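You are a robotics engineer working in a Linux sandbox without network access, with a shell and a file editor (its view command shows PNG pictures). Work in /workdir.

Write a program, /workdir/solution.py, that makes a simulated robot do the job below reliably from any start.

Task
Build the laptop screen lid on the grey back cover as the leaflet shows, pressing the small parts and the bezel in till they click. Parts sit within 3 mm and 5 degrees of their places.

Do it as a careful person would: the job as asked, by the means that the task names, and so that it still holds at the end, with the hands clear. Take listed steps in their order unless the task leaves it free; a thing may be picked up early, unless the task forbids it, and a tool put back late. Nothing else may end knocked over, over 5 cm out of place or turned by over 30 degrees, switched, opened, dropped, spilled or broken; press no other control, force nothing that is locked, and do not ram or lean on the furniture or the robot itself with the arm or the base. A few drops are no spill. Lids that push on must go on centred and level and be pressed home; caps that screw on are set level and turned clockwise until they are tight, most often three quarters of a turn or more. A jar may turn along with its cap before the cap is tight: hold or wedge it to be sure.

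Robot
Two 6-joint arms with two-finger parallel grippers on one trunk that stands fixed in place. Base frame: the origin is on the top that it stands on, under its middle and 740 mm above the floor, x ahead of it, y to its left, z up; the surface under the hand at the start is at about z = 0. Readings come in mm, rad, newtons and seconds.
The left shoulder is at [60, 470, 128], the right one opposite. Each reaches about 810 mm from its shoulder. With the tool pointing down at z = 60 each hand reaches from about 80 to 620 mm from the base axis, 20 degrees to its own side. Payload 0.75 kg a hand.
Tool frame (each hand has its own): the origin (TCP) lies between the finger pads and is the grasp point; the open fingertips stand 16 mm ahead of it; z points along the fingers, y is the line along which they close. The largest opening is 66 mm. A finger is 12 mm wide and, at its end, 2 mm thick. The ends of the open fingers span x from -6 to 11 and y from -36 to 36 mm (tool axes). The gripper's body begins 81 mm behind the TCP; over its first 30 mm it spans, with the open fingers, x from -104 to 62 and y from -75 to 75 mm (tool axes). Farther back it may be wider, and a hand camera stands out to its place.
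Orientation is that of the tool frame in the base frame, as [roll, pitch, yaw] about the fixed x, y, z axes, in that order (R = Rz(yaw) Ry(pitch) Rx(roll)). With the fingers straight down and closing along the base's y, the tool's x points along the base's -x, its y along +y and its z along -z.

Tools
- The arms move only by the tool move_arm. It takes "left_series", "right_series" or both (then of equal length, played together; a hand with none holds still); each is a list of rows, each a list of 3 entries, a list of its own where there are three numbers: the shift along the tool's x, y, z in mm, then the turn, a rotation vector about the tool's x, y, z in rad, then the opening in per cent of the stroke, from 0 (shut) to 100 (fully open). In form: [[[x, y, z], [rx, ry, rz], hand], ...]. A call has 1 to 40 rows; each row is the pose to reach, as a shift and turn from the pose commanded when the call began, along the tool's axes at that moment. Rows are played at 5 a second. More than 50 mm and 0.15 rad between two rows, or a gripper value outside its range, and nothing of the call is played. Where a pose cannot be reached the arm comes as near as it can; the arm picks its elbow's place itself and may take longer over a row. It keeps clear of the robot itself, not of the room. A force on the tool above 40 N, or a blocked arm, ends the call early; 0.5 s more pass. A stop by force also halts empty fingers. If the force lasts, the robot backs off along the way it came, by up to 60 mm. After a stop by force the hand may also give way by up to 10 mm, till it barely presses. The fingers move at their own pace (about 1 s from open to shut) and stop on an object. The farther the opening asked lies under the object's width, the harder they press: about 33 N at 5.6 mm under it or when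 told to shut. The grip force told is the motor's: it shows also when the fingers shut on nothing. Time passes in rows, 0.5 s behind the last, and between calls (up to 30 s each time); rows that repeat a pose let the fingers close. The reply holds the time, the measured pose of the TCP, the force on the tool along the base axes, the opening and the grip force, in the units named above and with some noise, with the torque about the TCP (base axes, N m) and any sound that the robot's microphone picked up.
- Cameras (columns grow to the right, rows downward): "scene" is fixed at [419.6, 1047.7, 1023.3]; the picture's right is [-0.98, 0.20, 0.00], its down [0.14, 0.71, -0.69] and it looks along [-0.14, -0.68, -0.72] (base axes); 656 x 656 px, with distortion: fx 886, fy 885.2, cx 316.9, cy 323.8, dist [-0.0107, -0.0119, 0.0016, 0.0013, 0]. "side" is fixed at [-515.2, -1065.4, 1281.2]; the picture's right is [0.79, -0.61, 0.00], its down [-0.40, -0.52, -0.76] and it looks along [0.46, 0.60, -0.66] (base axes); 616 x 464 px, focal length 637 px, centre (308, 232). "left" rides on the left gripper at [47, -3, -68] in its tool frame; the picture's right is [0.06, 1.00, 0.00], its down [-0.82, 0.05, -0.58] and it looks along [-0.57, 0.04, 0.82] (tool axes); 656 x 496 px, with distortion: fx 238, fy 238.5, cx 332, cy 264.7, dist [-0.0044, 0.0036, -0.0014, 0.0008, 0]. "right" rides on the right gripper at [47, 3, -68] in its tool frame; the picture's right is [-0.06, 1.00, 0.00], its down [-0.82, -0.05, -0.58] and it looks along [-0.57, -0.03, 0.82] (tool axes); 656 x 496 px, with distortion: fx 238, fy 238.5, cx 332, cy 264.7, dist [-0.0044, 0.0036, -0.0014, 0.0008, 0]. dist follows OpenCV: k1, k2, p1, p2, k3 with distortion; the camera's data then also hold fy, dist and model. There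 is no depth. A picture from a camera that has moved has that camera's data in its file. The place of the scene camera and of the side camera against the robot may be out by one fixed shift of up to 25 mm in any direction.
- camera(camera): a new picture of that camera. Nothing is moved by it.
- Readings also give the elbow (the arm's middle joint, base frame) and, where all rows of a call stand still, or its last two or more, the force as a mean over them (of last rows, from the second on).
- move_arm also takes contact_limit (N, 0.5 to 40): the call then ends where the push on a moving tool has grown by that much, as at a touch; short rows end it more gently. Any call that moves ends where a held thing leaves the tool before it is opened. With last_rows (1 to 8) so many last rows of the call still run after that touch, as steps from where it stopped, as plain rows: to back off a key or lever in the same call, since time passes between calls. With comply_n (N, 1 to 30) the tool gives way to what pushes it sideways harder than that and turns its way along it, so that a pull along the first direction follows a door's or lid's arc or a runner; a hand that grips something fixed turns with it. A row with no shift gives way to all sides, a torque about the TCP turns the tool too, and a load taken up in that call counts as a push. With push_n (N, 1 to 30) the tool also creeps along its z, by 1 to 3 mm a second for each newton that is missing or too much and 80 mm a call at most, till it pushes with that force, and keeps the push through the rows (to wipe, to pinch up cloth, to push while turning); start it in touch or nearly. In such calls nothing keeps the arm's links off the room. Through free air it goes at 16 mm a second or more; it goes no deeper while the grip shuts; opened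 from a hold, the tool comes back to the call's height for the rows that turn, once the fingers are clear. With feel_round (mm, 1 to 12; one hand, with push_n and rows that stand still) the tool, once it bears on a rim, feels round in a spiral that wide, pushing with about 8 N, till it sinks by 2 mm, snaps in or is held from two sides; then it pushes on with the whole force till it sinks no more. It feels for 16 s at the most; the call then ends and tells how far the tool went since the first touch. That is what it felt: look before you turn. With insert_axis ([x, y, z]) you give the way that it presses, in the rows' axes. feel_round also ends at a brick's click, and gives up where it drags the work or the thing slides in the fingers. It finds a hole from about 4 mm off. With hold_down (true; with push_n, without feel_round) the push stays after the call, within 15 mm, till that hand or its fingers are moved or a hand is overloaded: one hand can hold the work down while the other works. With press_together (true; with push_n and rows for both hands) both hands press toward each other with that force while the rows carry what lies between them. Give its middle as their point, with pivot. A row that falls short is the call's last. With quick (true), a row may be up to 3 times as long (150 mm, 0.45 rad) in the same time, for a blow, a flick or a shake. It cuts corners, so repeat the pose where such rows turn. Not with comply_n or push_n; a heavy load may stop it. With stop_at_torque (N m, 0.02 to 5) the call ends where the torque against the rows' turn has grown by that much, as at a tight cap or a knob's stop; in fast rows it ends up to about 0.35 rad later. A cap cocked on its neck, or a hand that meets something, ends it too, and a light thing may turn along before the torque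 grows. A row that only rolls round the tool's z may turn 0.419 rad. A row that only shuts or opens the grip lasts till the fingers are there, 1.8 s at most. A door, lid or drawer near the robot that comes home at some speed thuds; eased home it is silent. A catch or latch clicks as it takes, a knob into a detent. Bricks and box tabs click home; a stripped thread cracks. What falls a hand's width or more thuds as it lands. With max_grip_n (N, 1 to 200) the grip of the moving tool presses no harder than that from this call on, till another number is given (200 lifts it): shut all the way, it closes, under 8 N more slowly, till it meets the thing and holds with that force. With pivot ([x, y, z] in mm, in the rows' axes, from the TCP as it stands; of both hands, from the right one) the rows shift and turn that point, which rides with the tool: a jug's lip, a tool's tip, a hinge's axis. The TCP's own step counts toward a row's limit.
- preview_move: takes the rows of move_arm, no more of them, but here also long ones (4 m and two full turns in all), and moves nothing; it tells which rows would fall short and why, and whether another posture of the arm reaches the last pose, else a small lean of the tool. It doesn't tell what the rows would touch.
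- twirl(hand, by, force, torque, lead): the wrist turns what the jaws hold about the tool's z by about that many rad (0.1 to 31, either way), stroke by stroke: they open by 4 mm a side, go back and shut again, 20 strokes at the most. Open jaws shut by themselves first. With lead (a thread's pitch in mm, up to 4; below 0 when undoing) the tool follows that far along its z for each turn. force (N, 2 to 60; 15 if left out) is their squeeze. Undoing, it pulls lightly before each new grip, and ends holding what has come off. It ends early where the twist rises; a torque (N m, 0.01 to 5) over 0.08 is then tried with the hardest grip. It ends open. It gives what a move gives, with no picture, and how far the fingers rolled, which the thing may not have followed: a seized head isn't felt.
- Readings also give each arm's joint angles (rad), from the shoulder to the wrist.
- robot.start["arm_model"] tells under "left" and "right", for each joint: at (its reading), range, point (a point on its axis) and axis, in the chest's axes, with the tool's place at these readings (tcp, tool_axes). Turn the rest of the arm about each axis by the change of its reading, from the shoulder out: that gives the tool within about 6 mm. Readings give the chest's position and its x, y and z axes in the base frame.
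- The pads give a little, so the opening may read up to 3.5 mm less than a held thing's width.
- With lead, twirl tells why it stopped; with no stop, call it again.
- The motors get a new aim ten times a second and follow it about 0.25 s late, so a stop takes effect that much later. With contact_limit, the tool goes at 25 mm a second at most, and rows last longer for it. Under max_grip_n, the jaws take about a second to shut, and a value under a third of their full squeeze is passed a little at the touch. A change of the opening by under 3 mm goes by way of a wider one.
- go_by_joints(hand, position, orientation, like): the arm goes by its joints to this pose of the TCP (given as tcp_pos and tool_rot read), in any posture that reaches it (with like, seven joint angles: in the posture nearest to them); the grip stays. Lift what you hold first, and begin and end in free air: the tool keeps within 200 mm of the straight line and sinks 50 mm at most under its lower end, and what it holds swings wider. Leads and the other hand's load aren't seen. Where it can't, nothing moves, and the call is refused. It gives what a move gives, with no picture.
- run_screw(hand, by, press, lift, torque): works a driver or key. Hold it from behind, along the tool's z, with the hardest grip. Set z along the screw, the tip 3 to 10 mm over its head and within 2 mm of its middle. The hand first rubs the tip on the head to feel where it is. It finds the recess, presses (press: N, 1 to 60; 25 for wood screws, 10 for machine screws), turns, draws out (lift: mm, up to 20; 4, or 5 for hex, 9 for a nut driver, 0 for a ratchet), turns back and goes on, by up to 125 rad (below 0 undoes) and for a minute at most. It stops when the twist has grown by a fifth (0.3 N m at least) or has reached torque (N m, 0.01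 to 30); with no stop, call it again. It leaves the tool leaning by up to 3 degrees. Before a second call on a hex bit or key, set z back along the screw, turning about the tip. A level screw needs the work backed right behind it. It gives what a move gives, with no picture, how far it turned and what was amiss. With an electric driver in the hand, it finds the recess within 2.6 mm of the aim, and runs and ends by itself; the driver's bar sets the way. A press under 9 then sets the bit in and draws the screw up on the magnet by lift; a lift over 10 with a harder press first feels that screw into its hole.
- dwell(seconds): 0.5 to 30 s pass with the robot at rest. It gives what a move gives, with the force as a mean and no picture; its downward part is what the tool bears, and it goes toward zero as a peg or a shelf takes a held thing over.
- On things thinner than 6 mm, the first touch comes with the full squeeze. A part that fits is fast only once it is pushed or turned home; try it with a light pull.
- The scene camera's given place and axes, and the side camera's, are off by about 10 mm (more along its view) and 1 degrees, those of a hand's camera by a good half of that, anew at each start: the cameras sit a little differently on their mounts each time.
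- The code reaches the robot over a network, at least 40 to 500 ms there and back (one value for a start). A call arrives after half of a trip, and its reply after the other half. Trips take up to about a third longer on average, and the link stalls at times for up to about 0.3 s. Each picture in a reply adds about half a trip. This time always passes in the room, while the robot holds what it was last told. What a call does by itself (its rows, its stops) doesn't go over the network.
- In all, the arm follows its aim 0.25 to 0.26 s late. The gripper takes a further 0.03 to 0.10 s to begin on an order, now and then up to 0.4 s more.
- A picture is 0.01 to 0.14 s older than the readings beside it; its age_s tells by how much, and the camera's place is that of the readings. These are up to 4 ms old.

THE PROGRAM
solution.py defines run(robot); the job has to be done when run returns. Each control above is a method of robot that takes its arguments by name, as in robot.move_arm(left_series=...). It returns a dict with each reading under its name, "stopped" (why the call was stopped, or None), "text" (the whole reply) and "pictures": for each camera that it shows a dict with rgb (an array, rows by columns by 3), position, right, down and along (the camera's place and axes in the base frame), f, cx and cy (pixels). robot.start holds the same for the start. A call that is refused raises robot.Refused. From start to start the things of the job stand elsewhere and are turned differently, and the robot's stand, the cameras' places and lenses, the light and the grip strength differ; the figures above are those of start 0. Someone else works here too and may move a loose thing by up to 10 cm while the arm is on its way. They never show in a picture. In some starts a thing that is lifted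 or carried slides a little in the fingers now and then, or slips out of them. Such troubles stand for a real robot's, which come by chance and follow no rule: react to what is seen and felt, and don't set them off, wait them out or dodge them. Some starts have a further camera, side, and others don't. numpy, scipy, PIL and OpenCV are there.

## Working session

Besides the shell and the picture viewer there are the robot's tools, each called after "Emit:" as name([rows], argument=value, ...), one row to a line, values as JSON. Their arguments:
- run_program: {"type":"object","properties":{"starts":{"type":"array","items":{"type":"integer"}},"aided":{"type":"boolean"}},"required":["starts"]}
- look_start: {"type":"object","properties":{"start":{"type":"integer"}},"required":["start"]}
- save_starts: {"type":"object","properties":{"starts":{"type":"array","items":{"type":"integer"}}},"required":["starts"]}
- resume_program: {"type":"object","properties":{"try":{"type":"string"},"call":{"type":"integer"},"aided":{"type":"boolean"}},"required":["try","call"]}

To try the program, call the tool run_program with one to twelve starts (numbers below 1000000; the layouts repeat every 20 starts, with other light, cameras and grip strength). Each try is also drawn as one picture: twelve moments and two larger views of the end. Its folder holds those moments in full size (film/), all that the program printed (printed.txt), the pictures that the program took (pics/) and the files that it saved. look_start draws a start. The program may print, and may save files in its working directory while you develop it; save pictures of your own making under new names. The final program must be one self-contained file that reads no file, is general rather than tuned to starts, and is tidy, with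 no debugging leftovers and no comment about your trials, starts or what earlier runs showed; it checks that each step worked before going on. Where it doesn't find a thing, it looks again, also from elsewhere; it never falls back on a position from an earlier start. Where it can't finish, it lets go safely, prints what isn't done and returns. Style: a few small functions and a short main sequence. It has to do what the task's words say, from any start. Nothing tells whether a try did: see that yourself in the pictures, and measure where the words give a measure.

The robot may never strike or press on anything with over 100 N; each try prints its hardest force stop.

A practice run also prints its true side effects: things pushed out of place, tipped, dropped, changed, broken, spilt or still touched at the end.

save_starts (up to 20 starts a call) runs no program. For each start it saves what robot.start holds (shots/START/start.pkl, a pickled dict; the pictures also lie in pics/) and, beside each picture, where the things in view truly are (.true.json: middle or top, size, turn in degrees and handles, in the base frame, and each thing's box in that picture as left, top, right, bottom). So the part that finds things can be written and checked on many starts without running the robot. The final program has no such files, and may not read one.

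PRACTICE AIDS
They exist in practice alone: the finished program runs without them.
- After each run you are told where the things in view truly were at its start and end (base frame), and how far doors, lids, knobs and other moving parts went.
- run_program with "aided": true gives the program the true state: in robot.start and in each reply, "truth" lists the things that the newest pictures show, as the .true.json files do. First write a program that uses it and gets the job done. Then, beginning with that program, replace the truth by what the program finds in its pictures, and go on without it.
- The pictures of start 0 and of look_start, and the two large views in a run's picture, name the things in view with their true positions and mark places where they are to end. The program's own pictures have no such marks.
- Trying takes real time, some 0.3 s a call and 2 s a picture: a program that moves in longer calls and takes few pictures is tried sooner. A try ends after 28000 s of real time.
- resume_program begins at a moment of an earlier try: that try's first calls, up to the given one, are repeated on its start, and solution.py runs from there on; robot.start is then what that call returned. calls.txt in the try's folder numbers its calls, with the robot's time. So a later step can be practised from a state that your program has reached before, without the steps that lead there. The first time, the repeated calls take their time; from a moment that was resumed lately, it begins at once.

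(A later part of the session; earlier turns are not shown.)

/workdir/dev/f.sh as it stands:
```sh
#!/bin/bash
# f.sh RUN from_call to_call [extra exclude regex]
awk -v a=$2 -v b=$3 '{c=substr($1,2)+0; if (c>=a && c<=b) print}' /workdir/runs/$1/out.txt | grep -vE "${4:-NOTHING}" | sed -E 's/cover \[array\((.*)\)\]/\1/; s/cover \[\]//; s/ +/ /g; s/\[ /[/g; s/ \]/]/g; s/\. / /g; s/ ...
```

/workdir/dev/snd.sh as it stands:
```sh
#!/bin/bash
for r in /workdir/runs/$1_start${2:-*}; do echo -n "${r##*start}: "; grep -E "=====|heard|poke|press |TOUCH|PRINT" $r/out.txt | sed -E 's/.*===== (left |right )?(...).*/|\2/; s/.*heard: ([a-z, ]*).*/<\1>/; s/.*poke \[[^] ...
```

```bash
cd /workdir && dev/f.sh 022_start88 357 640 "travel|loose|fix|at grasp|see panel" | cut -c1-160
```

```text
[357] SITS panel 0.85 [0.5 -0 0.1 0.2 -0 0.1]
[357] TRUE panel [3 -1 12 0 0 0] tilt 0 [12.0, 34.0] est-true [0.5 1 0.1] 
[357] ===== bezel
[357] == move bezel right 0.4 grasp [-86 0.5 6.7 0 10 -90] from [355.4 -468 4.8 -0 -3.3 88.3] to [355.6 5.7 9.1 0 0 -1.4]
[360] see bezel 360 0.84/245 [1 -0.5 0.8 0.1 0.2 -0.1] [12.5 -474.1 5.6 0.2 -3.3 89.6]
[360] see bezel 360 0.84/245 [0.2 -0 -0 0 0.1 -0] [12.8 -474.1 5.6 0.3 -3.4 89.6]
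[363] see bezel 363 0.86/187 [0 0.5 -0 -0 0.1 0] [12.8 -473.7 5.6 0.3 -3.4 89.6]
[364] width 31.5
[366] see bezel 366 0.72/130 [-0.2 -0.2 -3.2 -1.9 1.1 0.2] [13.4 -474.3 30.2 1.2 -1.5 89.8]
[366] TRUE bezel [12 -472 25 0 0 89] tilt 1 [25.0, 40.0] est-true [1.4 -2.3 5.2] 
[368] TEXT stopped in row 7 (right hand): the held thing left the tool; the commanded pose is now the measured one
[368] PRINT the right arm was stopped: stopped in row 7 (right hand): the held thing left the tool; the commanded pose is now the measured one
[371] large bezel 371 0.56 444 [390.2 3.7 5.7 0.9 5.9 177.4]
[371] large bezel 371 0.77 703 [394.2 3.7 13.3 -0.5 1.4 -2.7]
[371] large bezel 371 0.53 427 [355.9 4.1 16.6 7.2 -0.3 178.2]
[371] large bezel 371 0.58 421 [359.5 4.4 8.9 -3.4 2.8 -2.4]
[371] == move bezel left 0.0 grasp [-86 0 6 0 0 -90] from [394.2 3.7 13.3 -0.5 1.4 -2.7] to [355.6 5.7 9.1 0 0 -1.4]
[374] see bezel 374 0.72/283 [0.3 -1.2 -2.4 0.1 0.6 0.1] [38.9 -2.3 10.9 -0.4 2 -1.3]
[374] see bezel 374 0.74/289 [0.1 -0.3 -0.1 0 0 0] [38.9 -2.6 10.8 -0.4 2.1 -1.3]
[378] see bezel 378 0.65/192 [-0.3 1.4 0.1 -0.1 0.2 0.2] [38.6 -1.2 10.9 -0.5 2.2 -1.1]
[379] width 31.5
[381] see bezel 381 0.84/203 [0.4 -0.4 0.4 0.5 -0.3 0] [39.5 -1.3 36.4 0.1 2.2 -1.1]
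[381] TRUE bezel [40 0 32 0 0 -1] tilt 2 [32.0, 50.0] est-true [-0.5 -1.3 4.4] 
[382] side view 90 15 True 32
[385] see bezel 384 0.78/188 [-0.1 -0.2 -0.3 -0.1 0 -0] [-3.7 0.3 28.6 0.1 -0.2 -0.3]
[385] see bezel 385 0.73/277 [0.1 2.7 0.9 -0.1 -0.1 0.2] [-3.7 3 29.5 0 -0.2 -0.1]
[385] TRUE bezel [-3 3 29 0 0 0] tilt 1 [29.0, 41.0] est-true [-0.7 0 0.5] 
[389] see bezel 388 0.57/137 [-0.1 0 -1.5 -0.3 0.7 -0.2] [-0.3 -1.4 15.1 -0.3 0.4 -0.1]
[389] see bezel 389 0.62/193 [-0.2 1 0.7 -0 -0.6 0.2] [-0.5 -0.5 15.7 -0.3 -0.2 0.1]
[389] TRUE bezel [0 -1 16 0 0 0] tilt 0 [16.0, 27.0] est-true [-0.5 0.5 -0.3] 
[389] miss [0.5 0.5 -4.6 0.3 0.2 -0.1]
[393] see bezel 392 0.58/137 [0.1 1.4 -0.9 -0.4 0.7 0.2] [0.2 -0.1 15.3 -0.7 0.2 0.3]
[393] see bezel 393 0.58/181 [0.4 -1.4 0.3 -0 0.1 0] [0.7 -1.5 15.6 -0.8 0.3 0.3]
[393] TRUE bezel [1 -2 18 0 0 0] tilt 0 [18.0, 27.0] est-true [-0.3 0.5 -2.4] 
[393] miss [-0.6 1.5 -4.5 0.8 -0.3 -0.3]
[394] press 0 [0.5 -1.1 1.5 -0.5 0.5 0.3] [-1.4, 3.0, 4.9] 31.5
[394] TOUCH bezel [0.5 -1.1 1.5 -0.5 0.5 0.3]
[395] press 3 [0.5 -1.3 -0 -0.5 0.4 0.3] [0.0, 0.1, 8.6] 31.5
[401] see bezel 400 0.70/274 [0.6 -3.1 -0.3 -0.4 -0.2 -0.3] [0.6 -3.1 9.5 -0.4 -0.2 -0.3]
[401] see bezel 401 0.77/249 [0.2 1.4 0.5 0 0.1 0.4] [0.8 -1.7 10 -0.4 -0.1 0.1]
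[401] SITS bezel 0.74 [0.8 -1.7 0.9 -0.4 -0 0.1]
[401] TRUE bezel [1 -2 11 0 0 0] tilt 1 [11.0, 24.0] est-true [-0.2 0.3 -1] 
[406] poke [-86 0 18.1] 3 [-1.1 0.1 1.5 0.3 -0.5 0.1] [0.8, -0.3, 11.0]
[407] poke [-86 0 18.1] 7 [-1 -0.1 1.4 0.3 -0.5 0.1] [0.0, 0.7, 15.7]
[408] poke [-86 0 18.1] 10 [-1 -0.2 1.3 0.3 -0.5 0.1] [-1.5, 2.7, 18.7]
[409] poke [-86 0 18.1] 13 [-0.9 -0.4 1.3 0.2 -0.5 0.1] [0.6, 0.9, 24.2]
[411] TRUE bezel [0 -3 11 0 0 0] tilt 1 [11.0, 24.0] est-true [0.8 1.3 -1] 
[419] poke [89 30 18.1] 3 [0.8 0.4 1.2 -0.2 -0.4 0.1] [3.0, -1.9, 11.8]
[420] poke [89 30 18.1] 7 [0.5 0.8 1.2 -0.1 -0.3 -0] [-2.6, 4.1, 14.4]
[421] poke [89 30 18.1] 10 [0.6 0.8 1.1 -0.1 -0.3 -0] [-2.0, 3.1, 20.7]
[422] poke [89 30 18.1] 13 [1.1 0.7 1 0 -0.3 -0] [-6.0, 5.6, 22.8]
[424] TRUE bezel [0 0 11 0 0 0] tilt 0 [11.0, 19.0] est-true [-0 -0 -0.6] 
[430] poke [0 137 18.1] 3 [-0.5 0.8 0.8 0.9 -0.5 -0.2] [-3.1, 3.2, 8.3]
[431] poke [0 137 18.1] 7 [-0.4 0.7 0.6 1 -0.4 -0.1] [-2.2, 3.5, 14.7]
[432] poke [0 137 18.1] 10 [-0.3 0.7 0.6 1 -0.4 -0.1] [-1.6, 0.6, 20.2]
[433] poke [0 137 18.1] 13 [-0.2 0.6 0.5 1.2 -0.4 -0.2] [-3.0, 4.1, 23.3]
[435] TRUE bezel [0 0 11 0 0 0] tilt 0 [11.0, 19.0] est-true [-0 -0 -0.9] 
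[440] poke [-0 -137 18.1] 3 [0.3 0.3 1.4 0.1 -0.5 -0.1] [-2.1, -3.1, 10.1]
[441] poke [-0 -137 18.1] 7 [0.4 0.5 1.3 -0 -0.5 -0.1] [-2.7, -2.9, 16.4]
[442] poke [-0 -137 18.1] 10 [0.5 0.6 1.3 -0.1 -0.4 -0.1] [-2.3, -2.0, 22.2]
[443] poke [-0 -137 18.1] 13 [0.3 0.3 1.2 -0.2 -0.3 -0] [-4.2, -4.1, 25.4]
[445] TRUE bezel [0 -1 11 0 0 0] tilt 0 [11.0, 19.0] est-true [-0 1 -1.2] 
[445] PRINT the bezel did not click
[445] == move bezel right 5.5 grasp [-86 0 6 0 0 90] from [355.6 5.7 10.3 0 0 -1.4] to [355.6 5.7 9.1 0 0 -1.4]
[447] see bezel 447 0.68/270 [-1.2 -1.7 -0.2 0.3 0.5 -0.1] [-1.2 -1.7 10.1 0.3 0.5 -0.1]
[447] see bezel 447 0.69/272 [-0 -0.8 0.1 0.2 0.1 -0] [-1.2 -2.6 10.2 0.5 0.6 -0.1]
[452] see bezel 452 0.82/247 [0.3 1.1 -0.2 0 -0.6 0] [-1 -1.5 10 0.5 0 -0.1]
[456] width 31.5
[458] see bezel 458 0.71/176 [0.2 0.4 0.3 -0.1 -0.5 0.2] [-1.7 -3.7 37.1 0.3 -0.2 -0]
[458] TRUE bezel [-1 -2 36 0 0 0] tilt 0 [36.0, 46.0] est-true [-0.7 -1.7 1.1] 
[459] side view 90 15 True 36
[462] see bezel 461 0.77/191 [0.1 0.2 -0.4 0.2 -0 0] [0.1 0.1 29.5 0.4 -0 0.1]
[462] see bezel 462 0.46/137 [-0.1 1.7 0.1 -0.2 -0.2 -0.3] [-0 1.8 29.6 0.2 -0.2 -0.2]
[462] TRUE bezel [0 2 29 0 0 0] tilt 0 [29.0, 39.0] est-true [-0 -0.2 0.6] 
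[466] see bezel 465 0.53/130 [-0.5 0.2 -0 -0.5 0.2 -0.1] [0.2 2.4 14.9 -0.1 -0.5 -0.1]
[466] see bezel 466 0.40/126 [0.3 0.5 0 -0.2 0.2 -0] [0.2 2.4 14.9 -0.1 -0.5 -0.1]
[466] TRUE bezel [1 1 15 0 0 0] tilt 0 [15.0, 25.0] est-true [-0.8 1.4 -0.1] 
[466] miss [-0.3 -2.4 -3.8 0.1 0.5 0.1]
[474] see bezel 473 0.51/127 [-0.1 -0.2 -1.1 -0 0.6 -0] [0 1.3 16.4 0 0 0]
[474] see bezel 474 0.46/185 [0 -1.9 0.3 -0 -0.4 0.3] [0.1 -0.6 16.7 0 -0.4 0.3]
[474] TRUE bezel [1 -1 18 0 0 0] tilt 0 [18.0, 27.0] est-true [-0.9 0.4 -1.3] 
[474] miss [-0.1 0.6 -5.6 -0 0.4 -0.3]
[477] see bezel 476 0.53/127 [-0.4 -0.8 0.1 0.5 0 -0.5] [0.2 2.5 16.9 1.1 -0.8 -0.4]
[477] see bezel 477 0.40/162 [0.5 2 1.7 -0.4 -0.4 0.3] [0.7 4.5 18.6 0.7 -1.3 -0.1]
[477] TRUE bezel [2 1 16 0 0 0] tilt 1 [16.0, 29.0] est-true [-1.3 3.5 2.6] 
[477] miss [-0.8 -4.5 -7.5 -0.6 1.3 0.1]
[483] see bezel 482 0.61/149 [-0.2 0.1 -0.2 -0.4 0.2 -0.1] [0.6 0.4 16.8 -0.1 0 -0.3]
[483] see bezel 483 0.63/248 [-0.2 -3.2 -0.3 -0.1 0.2 0.4] [0.5 -2.8 16.5 -0.2 0.2 0]
[483] TRUE bezel [2 -3 14 0 0 0] tilt 1 [14.0, 28.0] est-true [-1.5 0.2 2.5] 
[483] miss [-0.4 2.8 -5.4 0.2 -0.2 -0]
[486] see bezel 485 0.54/129 [-0.1 -0.5 -1 0.9 0.6 -0.4] [0.4 1 15.8 1.4 0.8 -0.2]
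[486] see bezel 486 0.68/273 [0.7 -0.2 1 -0.5 -0.3 -0] [1.1 0.8 16.8 0.9 0.5 -0.2]
[486] TRUE bezel [2 0 12 0 0 0] tilt 2 [12.0, 31.0] est-true [-0.9 0.8 4.8] 
[486] miss [-1.1 -0.8 -5.7 -1 -0.5 0.2]
[487] press 0 [0.9 -0.3 -0.1 0.3 0.7 -0.2] [-1.4, -4.8, 2.5] 31.5
[487] TOUCH bezel [0.9 -0.3 -0.1 0.3 0.7 -0.2]
[488] press 3 [1 0 -0.9 0.3 0.7 -0.2] [-2.2, -2.8, 7.1] 31.2
[494] see bezel 493 0.70/270 [1.6 1.8 -1.7 1 -0.4 0.5] [1.6 1.9 8.1 1 -0.4 0.5]
[494] see bezel 494 0.77/318 [0.2 -1.7 0.4 -0.7 0.2 -0.5] [1.8 0.2 8.5 0.3 -0.2 -0]
[494] SITS bezel 0.73 [1.8 0.1 -0.6 0.3 -0.2 -0]
[494] TRUE bezel [2 0 11 0 0 0] tilt 0 [11.0, 20.0] est-true [-0.2 0.2 -2.5] 
[499] poke [-86 0 18.1] 3 [0.9 0.7 -1.2 -0 -0.8 0] [-2.5, -4.1, 6.0]
[500] poke [-86 0 18.1] 7 [1 0.8 -1.3 -0 -0.8 0] [0.9, -0.9, 16.1]
[501] TEXT heard: snap
[501] poke [-86 0 18.1] 10 [0.8 0.9 -1.3 -0.2 -0.8 0.1] [-1.4, -6.6, 20.4]
[503] TRUE bezel [2 0 9 0 0 0] tilt 0 [9.0, 20.0] est-true [-0.2 0.2 -0.5] 
[503] ===== cap
[503] == move cap right 1.5 grasp [0 0 4.6 0 0 0] from [329.8 -328.7 -0.2 -0 0 120.1] to [242.2 -103.5 12 0 0 -1.4]
[505] see cap 505 0.91/55 [-0 -0 0 -0 -0 -0.2] [-18.2 -335 0.1 0 0 121.5]
[508] see cap 508 0.85/68 [-0.3 -0.1 0 -0 -0 -0.2] [-18.5 -335.1 0.1 0 0 121.4]
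[515] width 29.4
[517] see cap 517 0.82/48 [0 0 -0 0 0 -0.1] [-17.8 -334.9 28.9 -0.3 0.1 121.5]
[517] TRUE cap [-18 -334 29 0 0 -59] tilt 0 [29.0, 36.0] est-true [0.2 -0.9 -0.1] 
[519] see cap 519 0.66/39 [-0.1 -0 -0 -0 -0 0] [-112.7 -112.4 36.3 -0.5 0.7 -0.2]
[519] TRUE cap [-112 -113 36 0 0 180] tilt 0 [36.0, 44.0] est-true [-0.6 0.6 0.3] 
[525] miss [0.7 -1.4 -7.8 -1.7 0.3 -0.1]
[525] TRUE cap [-110 -111 23 0 0 180] tilt 2 [23.0, 32.0] est-true [-1.4 0.4 2.3] 
[528] miss [0.2 -1 -7 -1.3 -0 0.1]
[528] TRUE cap [-109 -112 22 0 0 180] tilt 1 [22.0, 30.0] est-true [-2 1 2.5] 
[535] miss [-0.9 -1.2 -6.5 -1 0.2 0]
[535] TRUE cap [-108 -111 21 0 0 180] tilt 1 [21.0, 29.0] est-true [-1.9 0.3 3] 
[536] TEXT heard: snap
[536] press 0 [-0.8 0.1 2.6 -0 0.5 -0] [-3.7, -4.2, 8.0] 29.4
[536] TOUCH cap [-0.8 0.1 2.6 -0 0.5 -0]
[541] see cap 541 0.77/48 [-0.6 0.2 0.3 -0 0.8 -0.3] [-110.7 -112 12.7 0 0 0]
[541] SITS cap 0.76 [0 0 0.7 0 0 0]
[541] TRUE cap [-110 -113 12 0 0 180] tilt 0 [12.0, 20.0] est-true [-0.7 1 0.7] 
[541] ===== cap
[541] == move cap left 1.5 grasp [0 0 4.6 0 0 180] from [427.3 215.4 -0.2 -0 0 156.9] to [247.8 120.4 12 0 0 -1.4]
[544] see cap 544 0.86/52 [-0 -0 0 0 0 -0] [65.9 211.1 0 -0 -0 158.1]
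[548] see cap 548 0.76/63 [-0.1 0 -0 -0 -0 -0.1] [65.7 211.2 0 -0 0 158]
[551] width 29.4
[553] see cap 553 0.73/42 [0.3 -0.1 -0 -0 -0 0.1] [65.7 212 28.4 -0.5 -0.2 158]
[553] TRUE cap [65 211 28 0 0 -22] tilt 0 [28.0, 36.0] est-true [0.7 1 0.4] 
[555] see cap 555 0.71/41 [-0.1 -0 -0 0 0 0] [-113.6 112.2 35.7 0.7 0.1 -0.3]
[555] TRUE cap [-113 112 37 0 0 180] tilt 1 [37.0, 45.0] est-true [-0.5 0.2 -1.3] 
[562] miss [-0.1 1.5 -6.5 0.3 0.9 -0]
[562] TRUE cap [-110 110 25 0 0 180] tilt 0 [25.0, 33.0] est-true [-0.6 0.5 -1] 
[563] press 0 [-1.1 0.3 0.5 0.9 -0.2 0] [-0.9, 0.0, 1.1] 29.4
[563] TOUCH cap [-1.1 0.3 0.5 0.9 -0.2 0]
[564] TEXT heard: snap
[564] press 2 [-0.9 0 -1.3 1.1 -0.2 0] [-0.4, 1.8, 3.9] 29.4
[569] see cap 569 0.85/55 [-0.2 -0.4 -0.9 0 0.2 0.2] [-110.7 112 12.7 0 0 0]
[569] SITS cap 0.83 [0 0 0.7 0 0 0]
[569] TRUE cap [-111 112 12 0 0 180] tilt 0 [12.0, 20.0] est-true [0.3 0 0.7] 
[569] ===== bumper
[569] == move bumper right 0.0 grasp [0 0 3.8 0 0 90] from [293.1 -180.5 -0.2 0 -0 72.4] to [442.5 -122.5 14 0 0 -1.4]
[572] see bumper 572 0.94/36 [0 0 -0 0 -0 -0.8] [-58.3 -186.7 -0.1 0 -0 73.7]
[575] see bumper 575 0.81/40 [-0.7 -0.3 -0 0 0 -0] [-59 -187.1 -0.1 0 -0 73.7]
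[577] width 6.0
[579] see bumper 579 0.82/10 [-0.3 0.2 -0 0 0 0] [-58.2 -185.2 28.1 -0 -0.6 73.8]
[579] TRUE bumper [-57 -185 29 0 0 -106] tilt 1 [29.0, 36.0] est-true [-1.2 -0.2 -0.9] 
[581] see bumper 581 0.20/2 [-0 0.3 0 -0 0 -0] [88 -125.6 37.3 -0.1 -0.2 -0.4]
[581] see bumper 581 0.26/5 [-0.1 -2.9 0 0 0 0] [88 -125.6 37.3 -0.1 -0.2 -0.4]
[581] TRUE bumper [91 -126 39 0 0 180] tilt 0 [39.0, 47.0] est-true [-3 0.4 -1.7] 
[585] miss [-1.1 0.7 -6.2 -0.5 -0.2 0.2]
[585] TRUE bumper [94 -126 27 0 0 180] tilt 1 [27.0, 34.0] est-true [-2.9 -0.7 -2.6] 
[587] miss [-1 -0.8 -5.8 -0.9 -0.5 -0.1]
[587] TRUE bumper [94 -125 27 0 0 -179] tilt 1 [27.0, 35.0] est-true [-3 -0.2 -3] 
[588] press 0 [-0.9 0.1 0.3 0.4 1.4 0.1] [-2.8, -2.2, 3.0] 5.7
[588] TOUCH bumper [-0.9 0.1 0.3 0.4 1.4 0.1]
[589] press 3 [-0.9 0.2 0.1 0.4 1.5 0.1] [-2.8, -3.4, 7.4] 5.7
[594] see bumper 594 0.88/34 [-0.1 0.9 0.1 0.3 0.1 -0.4] [90 -126 14.7 0 0 0]
[594] SITS bumper 0.87 [0 0 0.7 0 0 0]
[594] TRUE bumper [93 -125 17 0 0 -179] tilt 0 [17.0, 25.0] est-true [-3 -1 -2.3] 
[598] TEXT heard: snap
[598] poke [90 -126 22] 0 [1 1.5 0.8 -0.1 -0.1 -0.1] [-1.7, -0.9, 1.9]
[600] TRUE bumper [93 -125 16 0 0 -179] tilt 0 [16.0, 24.0] est-true [-3 -1 -1.3] 
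[600] ===== bumper
[600] == move bumper left 0.0 grasp [0 0 3.8 0 0 90] from [273.4 217.9 0 -0 0 121.1] to [448.7 129.5 14 0 0 -1.4]
[603] see bumper 603 0.88/26 [0 -0 -0 -0 0 0] [-87.2 210.9 -0.1 0 0 122.8]
[606] see bumper 606 0.81/43 [0.2 -0 -0 -0 0 -0.5] [-87 210.9 -0.1 0 0 122.3]
[609] width 6.0
[611] see bumper 611 0.67/8 [-0.3 -0.2 -0 0 -0 -0] [-86.5 209.4 28.5 -0.1 0.2 122.4]
[611] TRUE bumper [-86 209 29 0 0 -58] tilt 1 [29.0, 36.0] est-true [-0.5 0.4 -0.5] 
[614] see bumper 614 0.43/6 [-0.1 -0.3 -0 0 -0 -0.1] [88.9 125 36.7 0 -0.3 -0.8]
[614] see bumper 614 0.43/6 [-0.1 -0.3 -0 0 -0 -0.1] [88.9 124.9 36.7 0 -0.3 -0.8]
[614] TRUE bumper [91 125 39 0 0 180] tilt 1 [39.0, 47.0] est-true [-2 0.3 -2.3] 
[619] miss [-1.8 1.2 -5.4 0.2 0.8 0.2]
[619] TRUE bumper [94 125 26 0 0 -179] tilt 1 [26.0, 34.0] est-true [-2.1 -0.2 -2.4] 
[621] miss [-1 0.5 -5.1 -0.1 0.5 -0.1]
[621] TRUE bumper [93 126 26 0 0 -179] tilt 1 [26.0, 34.0] est-true [-2 -0.5 -2.7] 
[622] press 0 [-0.1 0.3 1.7 0.5 -0.1 0.1] [0.7, 0.5, 1.7] 6.0
[622] TOUCH bumper [-0.1 0.3 1.7 0.5 -0.1 0.1]
[623] press 3 [-0.2 0.1 -0.3 0.5 -0.1 0.1] [-1.1, 0.3, 5.7] 6.0
[628] see bumper 628 0.89/23 [-0 -0 0.1 0.3 0.1 -0.2] [90 126 14.7 0 0 0]
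[628] SITS bumper 0.88 [0 0 0.7 0 0 0]
[628] TRUE bumper [93 126 17 0 0 180] tilt 0 [17.0, 25.0] est-true [-3 0 -2.3] 
[633] poke [90 126 22] 0 [0.1 -0.4 2 0 -1 0] [-0.8, 0.2, 3.9]
[634] TEXT heard: snap
[634] poke [90 126 22] 3 [-0.2 -0.1 0.9 0.1 -0.9 0] [-1.5, 1.3, 9.0]
[636] TRUE bumper [93 126 16 0 0 180] tilt 1 [16.0, 24.0] est-true [-3 0 -1.3] 
[637] END ['snap'] real 1975 cpu 136
```

```bash
cd /workdir && for b in 017 018 019 022; do dev/snd.sh $b | sed -E 's/:.*\|bez/: /; s/\|cap.*//' | cut -c1-90 | tr '\n' ';'; echo; done; grep -h -A1 "heard: snap" runs/0{18,19,22}_*/out.txt | grep "poke.*18.1\]" | sed -E 's/.*poke/poke/; s/ +/ /g' | cut -c1-110
```

```text
0: !!p0p2p0p3KKKK!!!!!p0p3k3k7<S>k10;;1: !p0p3k3k7<S>k10;;10: p0p3KKKK!!p0p3k3<S>k7;;11: p0p0p3KKK<P>K!p0<S>p3<S>;;12: p0p3k3<S>k7;;13: p0p3k3<S>k7;;15: |hinp0<S>p1.5|hin!p0p2p0p2!p0p2p0p1.5!<S>!!p0p2<P><S>p0p1.5KK!!p0p2<P>p0p1.5<S>k0K!!p0;;2: |hinp0<S>p1.5|hin!p0<S>p1.5|aerp0p3p6KKK!!!<P>!!p0p3p6k0<S>k3|aerp0p2p0p2!!!!!!!!!!;;4: |hinp0p2<S>p0|hin<S>p0|aerp0p3p6<S>k0|aerp0p3p6<S>k0|micp0p3p6k0<S>k3|web<S>p0<P>k0<S>k;;5: |hin<S>p0|hinp0p2<S>p0|aerp0p3p6<S>k0|aerp0p3p6<S>k0|micp0p3p6k0<S>k3|webp0<P>p3<S>p6<P;;7: p0p3k3<S>k7<P, P>KKK!p0p3KKKK!p0p3k3k7k10<S, S>k13;;9: p0p3Kk3k7k10<S>k13;;
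0: p0p3k3k7<S>k10k3k7k3k7k3k7;;1: p0p3Kk3k7<S>k10k3k7k3k7;;14: p0p3k3<S>k7k3k7k3k7k3k7;;15: |hinp0<S>p1.5|hinp0p2!p0p2p0p2!p0p2!!!!!!!!;;16: p0p3KKKK!p0p3KKKK!p0p3KKKK!!p0p3k3k7<S>k10k3k7k3k7k3k7;;17: p0p3k3<S>k7k3k7k3k7k3k7;;18: p0p3k3<S>k7k3k7k3k7k3k7;;2: p0p3k3<S>k7k3k7k3k7k3k7;;4: p0p3k3<S>k7k3k7k3k7k3k7;;5: p0p3Kk3k7<S>k10k3k7k3k7;;6: p0p3k3k7<S>k10k3k7k3k7k3k7;;8: p0p3k3<S>k7k3k7k3k7k3k7;;
63: p0p3Kk3k7k10<S>k13;;64: p0p3k3<S>k7<P><S>k3;;67: p0p3k3<S>k7;;68: p0p3k3<S>k7;;69: p0p3k3<S>k7;;70: !p0p3k3k7<S>k10;;71: !!;;72: p0p3k3<S>k7;;73: p0p3k3<S>k7;;75: p0p3k3<S>k7;;76: p0p3Kk3<S>k7;;79: p0p3k3<S>k7;;
80: !!p0p3k3<S>k7;;81: p0<S>p3;;82: p0p3k3<S>k7;;83: p0p3Kk3k7<S>k10;;84: p0p3k3<S>k7;;85: p0p3k3<S>k7;;86: p0p3k3k7<S>k10;;88: !p0p3KKKK!p0p3k3k7<S>k10;;91: p0p3k3<S>k7;;94: p0p3k3<S>k7;;97: |hinp0p2<S>p0|hinp0p2p0<S>p1.5|aerp0p2<S>k0|aerp0p2<S>k0|micp0p2<S>k0|webp0<S>p2|catp0;;98: p0p3k3k7<S>k10;;
poke [-86. 0. 18.1] 10 [ 0.2 0.5 -0.2 0.6 0.1 0.2] [-2.0, 4.6, 19.7]
poke [89. 30. 18.1] 10 [ 0.7 1.3 -0.7 0.7 -0.1 -0.6] [0.3, 1.3, 19.9]
poke [-86. 0. 18.1] 7 [-0.4 -0.9 -0.3 -0.1 0.6 -0.1] [-0.3, -0.5, 15.8]
poke [-86. -0. 18.1] 10 [-0.1 0.4 -1.1 -0.4 -0.3 0.2] [-1.1, -5.1, 18.6]
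poke [-86. 0. 18.1] 7 [ 0.3 1.6 -0.7 0.1 0.1 -0.1] [0.4, -1.3, 18.0]
poke [-86. 0. 18.1] 7 [-1.2 -1.3 -1.9 -0.7 0.1 0. ] [-1.7, -3.8, 16.0]
poke [-86. 0. 18.1] 7 [ 1. 0.4 -1.5 -0.3 -0.2 -0. ] [-0.7, -1.0, 16.1]
poke [-86. 0. 18.1] 7 [ 0.4 0.1 -0.1 0.1 0. -0.1] [-2.1, -4.1, 15.0]
poke [89. 30. 18.1] 10 [ 0.2 -1.5 0.3 -0.1 -0. 0.1] [-1.7, -3.2, 18.8]
poke [-86. -0. 18.1] 10 [-0.8 1.1 -0.7 -1. 1. -0.2] [-4.1, -6.6, 21.0]
poke [-86. -0. 18.1] 7 [ 0.3 1.8 -1. -0.1 -0. 0.1] [-2.0, -3.7, 17.2]
poke [89. 30. 18.1] 13 [ 0.8 0.5 -0.7 0.1 0.9 0.3] [-7.6, -8.2, 27.2]
poke [-86. 0. 18.1] 7 [ 0.7 -1.3 -2.8 -0.7 -0.3 0.2] [-2.3, -5.1, 17.0]
poke [89. 30. 18.1] 3 [ 0.1 -0.6 1.5 0.1 -0.7 0. ] [-3.9, 4.9, 7.6]
poke [-86. 0. 18.1] 7 [ 0.5 0.6 -1.1 0.3 -0.5 0.2] [-0.4, -0.6, 15.8]
poke [-86. -0. 18.1] 7 [ 0.7 0.8 0.7 0.1 -0.2 -0.1] [-1.2, -4.3, 14.7]
poke [-86. 0. 18.1] 7 [ 1.4 -0.8 0.4 -0.2 -1.3 -0.2] [-2.2, 3.8, 16.2]
poke [-86. 0. 18.1] 10 [ 0.5 -0.7 -0.5 0.8 -0.5 0.2] [-2.6, 4.8, 19.6]
poke [-86. -0. 18.1] 7 [ 0. 0.3 -1.2 -0.3 -0.4 0.2] [-1.5, -2.7, 17.2]
poke [-86. 0. 18.1] 7 [ 0.9 0.2 -0.8 -0.3 -0.5 0.2] [-0.5, -2.8, 16.2]
poke [-86. -0. 18.1] 7 [ 0.9 1.2 -1. -0.3 0.2 0.2] [-2.7, -2.3, 16.9]
poke [89. 30. 18.1] 7 [-0.5 -1.2 0.7 0.1 -1.1 -0. ] [-2.6, 2.9, 12.4]
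poke [-86. -0. 18.1] 7 [ 0.6 -2.3 0.6 -0.5 -0.7 -0. ] [-0.4, 0.8, 15.9]
poke [-86. 0. 18.1] 7 [-0.3 -1.2 -1. -0.3 0.4 0.3] [-2.2, 3.6, 16.1]
poke [-86. 0. 18.1] 7 [ 1. 0.2 -1.5 -0.2 -0.6 0.1] [-1.2, -3.2, 15.4]
poke [89. 30. 18.1] 10 [ 0.6 0.3 0.7 -0. -0.2 -0.1] [-0.6, -1.5, 21.4]
poke [-86. 0. 18.1] 7 [-0.4 -0.4 -0.7 -0.4 0.4 -0.1] [-1.0, -3.1, 14.7]
poke [-86. -0. 18.1] 7 [ 0. -0.2 -2.5 0.3 -0.7 0.1] [-0.4, -2.4, 15.8]
poke [-86. 0. 18.1] 10 [ 0.4 1.2 -1.5 -0.5 -0.4 -0.1] [-1.8, -4.1, 19.6]
poke [-86. 0. 18.1] 10 [ 0.8 0.9 -1.3 -0.2 -0.8 0.1] [-1.4, -6.6, 20.4]
poke [-86. -0. 18.1] 7 [ 0.2 -1.6 0.4 -0.2 -0.3 -0.1] [-1.3, 5.0, 16.0]
poke [-86. 0. 18.1] 7 [ 0.5 0.6 -1.9 -0.7 -0.6 -0.1] [-1.4, -2.8, 15.6]
poke [-86. 0. 18.1] 10 [-0.5 -0.4 -2.2 -0.9 -0.5 -0. ] [-2.5, -5.7, 18.7]
```

```bash
cd /workdir && cat src/50_search.py src/35_things.py
```

```text
# ---------------------------------------------------------------- searching pictures for things

ANY = (-180, 180)
# hue (degrees), saturation and brightness against the ground, and the least score of a sighting
LOOKS = {
    'left hinge': (ANY, (0, .3), (-.6, 9), .2), 'right hinge': (ANY, (0, .3), (-.6, 9), .2),
    'aerial': ((5, 62), (.2, 1), ANY, .2), 'microphone': ((-50, -7.5), (.3, 1), ANY, .25),
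    'webcam': (ANY, (0, 1), ANY, .28), 'catch': ((28, 66), (.22, 1), ANY, .3),
    'clip': (ANY, (0, .2), (.15, 9), .43), 'cap': (ANY, (0, .55), (-9, -.1), .36),
    'bumper': ((-7.5, 11), (.35, 1), ANY, .2),
    'long bar': (ANY, (0, .22), (.1, 9), .2), 'short bar': (ANY, (0, .22), (.1, 9), .42),
}


class TopView:
    """A view as from straight above: rows run along x and columns along y, scale mm apart, at one height.

    Cells that the fingers or the hiding bodies cover are not free.
    """

    def __init__(self, view, height, scale, hiding):
        eye, ray = view.camera[:3, 3], view.rays(view.centre[None] * [1, .8])[0]
        above = max(eye[2] - height, 40)
        half = min(1.15 * above, 400)
        self.scale, self.corner = scale, np.r_[eye[:2] + ray[:2] * above / max(-ray[2], .3) - half, height]
        self.cells = np.indices((int(2 * half / scale),) * 2).transpose(1, 2, 0)
        self.places = self.corner + self.cells @ np.eye(2, 3) * scale
        pixels = view.project(self.places).astype('f4')
        blurred = cv2.GaussianBlur(view.smooth, (0, 0), .35 * scale * view.focal[0] / above)
        self.rgb = cv2.remap(blurred, pixels, None, cv2.INTER_LINEAR, borderMode=cv2.BORDER_REPLICATE)
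        self.free = cv2.erode(cv2.remap(view.free, pixels, None, cv2.INTER_NEAREST), np.ones((3, 3), 'u1'))
        for shape, frame in hiding:
            for low, high in zip(shape.low - [4, 4, 0], shape.high + [4, 4, 0]):
                rays = carry(frame, list(itertools.product(*zip(low, high)))) - eye
                shadow = (eye + rays * above / np.maximum(-rays[:, 2:], 5) - self.corner) / scale
                cv2.fillConvexPoly(self.free, cv2.convexHull(shadow[:, 1::-1].round().astype('i4')), 0)
        slopes = cv2.Sobel(self.rgb, -1, 0, 1) + 1j * cv2.Sobel(self.rgb, -1, 1, 0)
        edges = np.square(slopes / (self.rgb.mean(2, keepdims=True) + 25)).sum(2)
        # complex numbers whose size tells how clear an edge is, and whose angle is twice its normal's
        self.edges = edges / (abs(edges) + .35) * self.free

    def clutter(self):
        """The cells where edges meet at an angle: things have corners, the borders of mats run straight."""
        real, imaginary, size = (cv2.blur(part, (11, 11)) for part in (self.edges.real, self.edges.imag, abs(self.edges)))
        return size - np.hypot(real, imaginary) > .1

    def contrasts(self):
        """For each cell: how clearly it stands out from the ground round it (0 to 1), and how much brighter it is."""
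        neutral = 255 * (self.cells.sum(2, keepdims=True) % 2)
        ground = cv2.medianBlur(np.where(self.free[..., None], self.rgb, neutral).astype('u1'), 41)
        change = np.log((self.rgb + 15) / (ground.astype('f4') + 15))
        brightness = change.mean(2)
        contrast = np.hypot(brightness, 1.5 * norm(change - brightness[..., None], axis=2))
        return np.clip((contrast - .07) / .14, 0, 1) * self.free, brightness


@functools.lru_cache(None)
def outline(kind, scale):
    """The edge points that a thing shows from straight above, and the directions of its edges there."""
    blank = {'rgb': np.zeros((400, 400, 3)), 'f': 5000 / scale, 'cx': 200, 'cy': 200}
    edges = visible_edges(View(blank, pose((0, 0, 5000), rot_x(np.pi))), [(SHAPES[kind], np.eye(4))])
    return edges.points, np.arctan2(edges.along[:, 1], edges.along[:, 0])


def match_large(view, kind, hiding, height, yaws):
    """The best (score, pose) matches of a large thing's outline in the view, if its underside is at that height."""
    points, directions = outline(kind, 4.)
    top = TopView(view, height + np.median(points[:, 2]), 4., hiding)
    half = int(norm(points, axis=1).max() / top.scale) + 3
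    best, best_yaw = np.zeros(top.free.shape, 'f4'), np.zeros(top.free.shape)
    for yaw in yaws:
        cells = (points @ rot_z(yaw).T / top.scale + half).round().astype(int)
        stencil = np.zeros((2 * half + 1,) * 2, 'c8')
        np.add.at(stencil, (cells[:, 0], cells[:, 1]), -np.exp(2j * (yaw + directions)) / len(cells))
        layers = (top.edges.real, stencil.real), (top.edges.imag, stencil.imag), (top.free / np.float32(-4), abs(stencil))
        score = sum(cv2.filter2D(layer, -1, weights, borderType=cv2.BORDER_CONSTANT) for layer, weights in layers)
        best_yaw[score > best] = yaw
        best = np.maximum(best, score)
    peaks = (best == cv2.dilate(best, np.ones((9, 9)))) & (best > .03)
    matches = sorted(zip(best[peaks], top.places[peaks], best_yaw[peaks]), key=lambda match: -match[0])
    return [(score, flat(*place[:2], height, yaw)) for score, place, yaw in matches[:2]]


def find_large(views, kind, hiding):
    """The clearest sighting of the nest, the panel or the bezel, as {thing: view}. It is empty if there is none."""
    height, yaws, turns, least = ((0, np.arange(-20, 21, 2.5), [0], .45) if kind == 'nest' else
                                  (12, np.arange(0, 180, 3), [0, np.pi], .62))
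    matches = [(*match, view) for view in views for match in match_large(view, kind, hiding, height, rad(yaws))]
    found = {}
    for (_, frame, view), turn in itertools.product(sorted(matches, key=lambda match: -match[0])[:5], turns):
        thing = Thing(kind, frame @ flat(0, 0, 0, turn), spread_of(6, 8, .05, .04))
        fit = thing.measure(view, hiding, 4, (16, 8, 4, 3), 0)
        #> say('  large', kind, view.n, round(fit.score, 2), round(fit.support), showp(thing.pose))
        thing.clarity = (fit.score - least + .1) * np.sqrt(fit.support)
        if fit.score > least and fit.support > 120 and all(thing.clarity > other.clarity for other in found):
            found = {thing: view}
    return found


@functools.lru_cache(None)
def small_stencil(kind):
    """Some points inside a small thing and on its outline, with the directions there. A hinge's arm counts less."""
    shape, dice = SHAPES[kind], np.random.default_rng(0)
    points, directions = outline(kind, 1.5)
    anywhere = dice.uniform(shape.low.min(0), shape.high.max(0), (2000, 3))
    weights = np.maximum(norm(points, axis=1), 35 if 'hinge' in kind else 200) ** -2
    chosen = dice.choice(len(points), 70, len(points) < 70, weights / weights.sum())
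    return anywhere[shape.distances(anywhere, 2) == 0][:30], points[chosen], directions[chosen]


def match_small(top, kind, likeness):
    """The best (score, pose) matches of a small thing, at the cells whose colour is like its own."""
    inside, rim, directions = small_stencil(kind)
    likely = (cv2.blur(likeness, (3, 3) if kind in SMALL_PARTS else (7, 7)) > .55) & (top.cells.sum(2) % 2 == 0)
    centres, places, likeness = np.flatnonzero(likely)[:, None], top.places[likely], likeness + .4 * (top.free == 0)
    yaws = np.arange(0, 2 * np.pi if 'hinge' in kind else np.pi, max(3 / SHAPES[kind].size[1], .04))
    scores = []
    for yaw in yaws:
        on_rim, within = (centres + (points @ rot_z(yaw).T / top.scale).round().astype(int) @ [len(likely), 1, 0]
                          for points in (rim, inside))
        agreement = (top.edges.take(on_rim, mode='clip') @ -np.exp(-2j * (yaw + directions)).astype('c8')).real
        scores.append(agreement / len(rim) * likeness.take(within, mode='clip').mean(1))
    best, best_yaw, matches = np.max(scores, 0), yaws[np.argmax(scores, 0)], []
    while len(matches) < 3 and best.max(initial=0) > LOOKS[kind][3]:
        frame = flat(*places[best.argmax(), :2], 0, best_yaw[best.argmax()])
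        matches.append((best.max(), frame))
        best = best * (Thing(kind, frame).gaps(places) > 8)
    return matches


def come_to_rest(thing, supports, eye):
    """Slides a thing seen at the bench's height toward the eye, till it lies on the supports."""
    sky = thing.place + 5000 * UP
    height = 5000 * (1 - np.median(np.minimum(trace(supports, sky, thing.points() * [1, 1, 0] - sky)[0], 1)))
    thing.pose = pose((eye - thing.place) * height / eye[2]) @ thing.pose


def find_small(view, kinds, hiding, others, allowed, supports=()):
    """The things of these kinds that the view shows at the allowed places, on the bench or on the supports."""
    top = TopView(view, 5, 1.5, hiding)
    stands_out, brightness = top.contrasts()
    stands_out *= allowed(top.places.reshape(-1, 3)).reshape(stands_out.shape)
    hue, saturation, _ = cv2.split(cv2.cvtColor(top.rgb / 255, cv2.COLOR_RGB2HSV))
    found = []
    for kind in kinds:
        likeness, (*ranges, least) = stands_out, LOOKS[kind]
        for values, (low, high) in zip((wrap(hue, 360), saturation, brightness), ranges):
            likeness = likeness * (values >= low) * (values <= high)
        if 'hinge' in kind:  # it may mirror the bench so well that only its holes and rims stand out
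            likeness = cv2.dilate(likeness, np.ones((9, 9)))
        for score, frame in match_small(top, kind, likeness):
            thing = Thing(kind, frame, spread_of(3, .7, .005, .06))
            come_to_rest(thing, supports, view.camera[:3, 3])
            thing.clarity = score * thing.measure(view, others, 1, (6, 3), 0).score / least
            found += [thing] * bool(thing.clarity > 1)
    return found
# ---------------------------------------------------------------- the things of the job

BEIGE, GREY, FOIL, FOAM, MAT = (180, 175, 170), (80, 80, 92), (170, 170, 175), (45, 45, 50), (75, 110, 145)
BLACK, SILVER, CREAM = (35, 35, 38), (160, 160, 165), (190, 185, 170)
SATIN, GLASS = (62, 62, 68), (44, 44, 48)  # black, but glossy: either may show brighter than the other
COPPER, GOLD, RED, PINK = (205, 125, 60), (170, 135, 50), (175, 45, 45), (205, 85, 125)
GREEN, BLUE, WHITE = (35, 95, 65), (30, 80, 150), (205, 205, 210)
STEEL = (-2, -2, -2)  # mirrors its surroundings, so it may show in any colour
FLOOR = 9.  # the inside of the cover, above the table
BOTH = (1, -1)

ORDER = ('left hinge', 'right hinge', 'aerial', 'aerial', 'microphone', 'webcam', 'catch', 'clip', 'clip',
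         'panel', 'bezel', 'cap', 'cap', 'bumper', 'bumper')
# length, width, height and the seats (x, y, z) on the cover
SMALL_PARTS = {
    'aerial': (36, 9, 6, [(91.4, 85.3, FLOOR), (91.4, -85.3, FLOOR)]),
    'microphone': (16, 9, 6, [(91.4, 46.1, FLOOR)]),
    'webcam': (54, 9, 6, [(91.4, 0, FLOOR)]),
    'catch': (12, 9, 6, [(91.4, -46.1, FLOOR)]),
    'clip': (18, 12, 7, [(-88.6, 55, FLOOR), (-88.6, -55, FLOOR)]),
    'cap': (30, 13, 8, [(-110.7, 112, FLOOR + 3), (-110.7, -112, FLOOR + 3)]),
    'bumper': (16, 7, 8, [(90, 126, FLOOR + 5), (90, -126, FLOOR + 5)]),
}


def cover_boxes():
    def raised(x0, x1, y0, y1, height, colour=GREY):
        return x0, x1, y0, y1, FLOOR, FLOOR + height, colour
    boxes = [(-102.5, 102.5, -145, 145, 5.7, FLOOR, GREY), raised(-50, 60, -85, 85, .2, FOIL),
             raised(99.5, 102.5, -145, 145, 2), raised(-102.5, -99.5, -104, 104, 2)]
    for s in BOTH:
        boxes += [raised(x, x + 12, s * 91, s * 102, 1.2, COPPER) for x in (-30, 30)]
        boxes += [raised(x, x + 24.8, s * 107.6, s * 128.4, 1.6, FOAM) for x in (-67.3, 47.7)]
        boxes += [raised(-89.9, -87.3, s * y - 1.3, s * y + 1.3, 5, GOLD) for y in (100.2, 124.2)]
        boxes += [raised(-102.5, 102.5, s * 142, s * 145, 2), raised(-102.5, -99.5, s * 120, s * 145, 2),
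                  raised(82.8, 84.8, s * 105, s * 119, 5.2), raised(-76.4, -77.8, s * 71, s * 85, 5.2),
                  raised(30, 54, s * 134.6, s * 137, 5.2)]
    for length, width, _, seats in SMALL_PARTS.values():
        a, b = width / 2 + 1.35, length / 2 + 1.35
        for (x, y, z), s in itertools.product(seats, BOTH):
            if z == FLOOR:
                boxes += [raised(x + s * a, x + s * (a + .7), y - b + 1, y + b - 1, 1.9),
                          raised(x - a + 1, x + a - 1, y + s * b, y + s * (b + .7), 1.9)]
    return boxes


def nest_shape():
    """The nest with the cover in it. The slopes from its fences down to the cover show no edges."""
    boxes, slopes = [(-113.2, 113.2, -155.7, 155.7, .7, 5.7, BEIGE)], []
    for s in BOTH:
        boxes += [(s * 104.7, s * 109.5, -65.2, 65.2, 5.7, 9.5, BEIGE), (-46.3, 46.3, s * 147.2, s * 151.9, 5.7, 9.5, BEIGE)]
        slopes += [(s * 102.5, s * 104.7, -65.2, 65.2, 5.7, 9.4, GREY), (-46.3, 46.3, s * 145, s * 147.2, 5.7, 9.4, GREY)]
    return Shape(boxes + cover_boxes(), 3.5, rounded=slopes)


def hinge_shape(s):
    """The left (s = 1) or right hinge, with its origin between the two holes."""
    return Shape([(-7.9, 7.9, -s * 19.8, s * 27.8, 0, 1.7, STEEL), (-18, -7.9, -6, 6, 0, 1, STEEL),
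                  (-36, -23, -11, 11, 0, .8, STEEL), (7.9, 105.5, s * 24, s * 27.8, 0, 5.2, STEEL)], 1.5,
                 rounded=[(-25, -16, -13, 13, .5, 8.5, STEEL)], rings=[(0, 12, 1.7, 2.4), (0, -12, 1.7, 2.4)])


def panel_shape():
    return Shape([(-79, 79, -134, 134, 0, 2.9, SILVER), (-69.3, 76.3, -131, 131, 2.9, 3, GLASS),
                  (-79, -69.3, -110.5, 110.5, 2.9, 3, CREAM)]
                 + [(-9, 15, s * 84.5, s * 86.1, 3, 22, BLUE) for s in BOTH], 2.5)


def bezel_shape():
    plates, skirts = [(-101, -69.8, -143.5, 143.5), (75.8, 101, -117.7, 117.7)], []
    for s in BOTH:
        plates += [(-69.8, 75.8, s * 128.8, s * 143.5), (75.8, 101, s * 134.3, s * 143.5),
                   (75.8, 86.1, s * 117.7, s * 134.3), (93.8, 101, s * 117.7, s * 134.3)]
        skirts += [(s * 101, s * 102.5, -145, 145), (-101, 101, s * 143.5, s * 145)]
    pockets = [(86.1, 93.8, s * 117.7, s * 134.3, 5.5, 6, GREY) for s in BOTH]
    return Shape([(*plate, 8.5, 9, SATIN) for plate in plates] + [(*skirt, 2.6, 9, SATIN) for skirt in skirts], 2.5,
                 rounded=pockets)


def small_shape(kind, colour, *marks, rings=()):
    """A small part, with marks (x0, x1, y0, y1, colour) on its top. Its rounded edges make it look a little smaller."""
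    length, width, height = np.subtract(SMALL_PARTS[kind][:3], (.4, .4, .2))
    return Shape([(-width / 2, width / 2, -length / 2, length / 2, .2, height, colour)]
                 + [(*mark[:4], height, height + .05, mark[4]) for mark in marks], rings=rings)


SHAPES = {
    'nest': nest_shape(),
    'tapes and pads': Shape([box for box in cover_boxes() if box[6] in (COPPER, FOAM)], 3.5),
    'left hinge': hinge_shape(1), 'right hinge': hinge_shape(-1), 'panel': panel_shape(), 'bezel': bezel_shape(),
    'aerial': small_shape('aerial', BLACK, (-3.8, 3.8, -16.7, 16.7, COPPER)),
    'webcam': small_shape('webcam', GREEN, (-3, 3, 10, 22, FOIL), (-3, 3, -22, -10, FOIL), (-4, 4, -4, 4, FOAM)),
    'microphone': small_shape('microphone', PINK, rings=[(0, 0, 5.8, 1.5)]), 'catch': small_shape('catch', GOLD),
    'clip': small_shape('clip', WHITE), 'cap': small_shape('cap', BLACK), 'bumper': small_shape('bumper', RED),
    'long bar': Shape([(-7.5, 7.5, -110, 110, 0, 12, BEIGE)], 2.5),
    'short bar': Shape([(-7.5, 7.5, -60, 60, 0, 12, BEIGE)], 2.5),
    'leaflet': Shape([(0, 328, -210, 210, -3, 0, WHITE)], 6),
    'mat': Shape([(-140, 140, -200, 200, -1, 0, MAT)], 100),
}
```

```bash
cd /workdir && grep -n "PRINT\|=====" runs/022_start81/out.txt | cut -c1-110 | tr '\n' ';'; echo; a=$(grep "===== micro" runs/022_start81/out.txt | sed 's/\[//; s/ .*//'); dev/f.sh 022_start81 $((a-8)) $((a+28)) "fix|see panel|see bezel" | cut -c1-260; grep "out of reach" runs/022_start81/out.txt | cut -c1-420
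```

```text
162:[60 145s] ===== left hinge;193:[90 239s] PRINT the left hinge is not in the fingers as it should be;195:[91 240s] PRINT the left arm was stopped: stopped in row 1 (left hand): the held thing left the tool; the ;227:[115 282s] ===== right hinge;272:[157 357s] ===== aerial;305:[187 410s] ===== aerial;339:[223 470s] ===== microphone;344:[225 480s] PRINT the right arm was stopped: out of reach;349:[228 484s] PRINT the microphone is not where it was seen;353:[229 487s] PRINT the right arm was stopped: out of reach;386:[265 543s] ===== webcam;418:[301 616s] ===== catch;446:[326 660s] ===== clip;474:[354 714s] ===== clip;504:[375 752s] ===== panel;522:[389 805s] PRINT the panel is no longer between the fingers;574:[441 898s] ===== bezel;616:[474 965s] ===== cap;647:[505 1014s] ===== cap;676:[527 1053s] ===== bumper;703:[549 1092s] ===== bumper;
[216] see aerial 216 0.61/70 [-0.1 -0.4 -0.9 -0 0 -0.6] [91.4 85.3 9.7 0 0 -0]
[216] SITS aerial 0.61 [0 0 0.7 0 0 0]
[216] TRUE aerial [91 86 10 0 0 0] tilt 0 [10.0, 17.0] est-true [0.4 -0.7 -0.3] [0., 1]
[216] travel right [275 -470 200 0 0 -91.7] [35]
[217] travel left [464 34.1 34 0 11.5 92.7] [29]
[221] TEXT heard: snap
[221] poke [91.4 85.3 15] 0 [0.2 0.4 1.3 0.4 -0.5 0.1] [-3.9, 3.2, 2.6]
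[223] TRUE aerial [91 86 9 0 0 0] tilt 0 [9.0, 16.0] est-true [0.4 -0.7 0.7] [0., 1]
[223] ===== microphone
[223] == move microphone right 4.8 grasp [-0 -1.6 4.6 0 30 90] from [177.3 -350.2 -0 0 -0 34.3] to [465.7 -0.1 9 0 0 -177.3]
[223] travel left [275 470 200 0 0 91.7] [29]
[224] travel right [178.2 -351.5 44.6 -0 30 124.3] [39]
[225] TEXT right hand out of reach, approached as far as the arm can: row 26 (row 26: the arm would meet the robot's body; short by 3.0 mm and 0.07 rad)
[225] PRINT the right arm was stopped: out of reach
[226] == move microphone right 4.9 grasp [-1.6 0 4.6 0 30 0] from [177.3 -350.2 -0 0 -0 34.3] to [465.7 -0.1 9 0 0 -177.3]
[226] travel right [176 -351.1 44.6 0 30 34.3] [39]
[228] loose [228] bezel 34,-412 4.3~0; bumper 59,-338 3.3~3; bumper 30,476 3.2~2; cap -273,78 2.2~1; cap -255,-144 2.2~2; catch -168,-148 2.6~0; clip -221,111 2.0~0; clip -164,19 1.8~2; microphone -18
[228] see microphone 228 0.02/1 [-1 -1.5 0 -0 0 -0] [-213.2 -289.9 -0 0 -0 31.6]
[228] PRINT the microphone is not where it was seen
[228] == move microphone right 7.1 grasp [-0 1.6 4.6 0 30 -90] from [210.9 -429.2 0.1 -0 0 28.2] to [465.7 -0.1 9 0 0 2.7]
[228] travel right [210.2 -427.8 44.7 -0 30 -61.8] [33]
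[229] TEXT right hand out of reach, approached as far as the arm can: row 6 (row 6: the arm would meet the robot's body; short by 6.0 mm and 0.122 rad)
[229] PRINT the right arm was stopped: out of reach
[230] == move microphone right 7.6 grasp [-1.6 0 4.6 0 30 0] from [210.9 -429.2 0.1 -0 0 28.2] to [465.7 -0.1 9 0 0 -177.3]
[230] travel right [209.5 -429.9 44.7 -0 30 28.2] [38]
[232] loose [232] bezel 34,-411 4.3~1; bumper 59,-338 3.3~3; bumper 30,476 3.2~2; cap -273,78 2.2~1; cap -255,-144 2.2~2; catch -168,-148 2.6~0; clip -221,111 2.0~0; clip -164,19 1.8~2; microphone -18
[232] see microphone 232 0.93/41 [-0 -0 -0 -0 0 1.2] [-183.6 -371.5 0 0 0 24.7]
[235] see microphone 235 0.90/58 [0.4 0.5 -0 -0 0 0.2] [-183.1 -371 -0 0 0 24.8]
[235] at grasp [-0.5 0.2 0.6 0.2 -0.1 0.3] bias [0.1 -0.4 0.2 0 0.7 -0.4]
[236] width 14.9
[238] see microphone 238 0.67/30 [-0.2 -0.2 0.1 -0 -0 -0] [-181.8 -370.6 28.9 -0 -0.2 24.6]
[238] TRUE microphone [-182 -371 29 0 0 -155] tilt 0 [29.0, 35.0] est-true [0.2 0.4 -0.1] [0., 1]
[238] travel right [466.6 -0.1 37.9 0 30.1 -177.3] [18]
[240] see microphone 240 0.71/32 [-0.2 0.1 -0.1 -0 -0 0] [89 44.8 32 -0.1 -0.7 179.8]
[240] TRUE microphone [88 45 33 0 0 0] tilt 0 [33.0, 39.0] est-true [1.2 -0.3 -0.9] [0., 1]
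[248] miss [-0.7 -0.1 -7.3 -0.1 0.1 -0.1]
[248] TRUE microphone [92 47 18 0 0 1] tilt 1 [18.0, 24.0] est-true [0.1 -0.9 -0.2] [0., 1]
[225 480s]   TEXT right hand out of reach, approached as far as the arm can: row 26 (row 26: the arm would meet the robot's body; short by 3.0 mm and 0.07 rad)
[225 480s] PRINT the right arm was stopped: out of reach
[229 487s]   TEXT right hand out of reach, approached as far as the arm can: row 6 (row 6: the arm would meet the robot's body; short by 6.0 mm and 0.122 rad)
[229 487s] PRINT the right arm was stopped: out of reach
```

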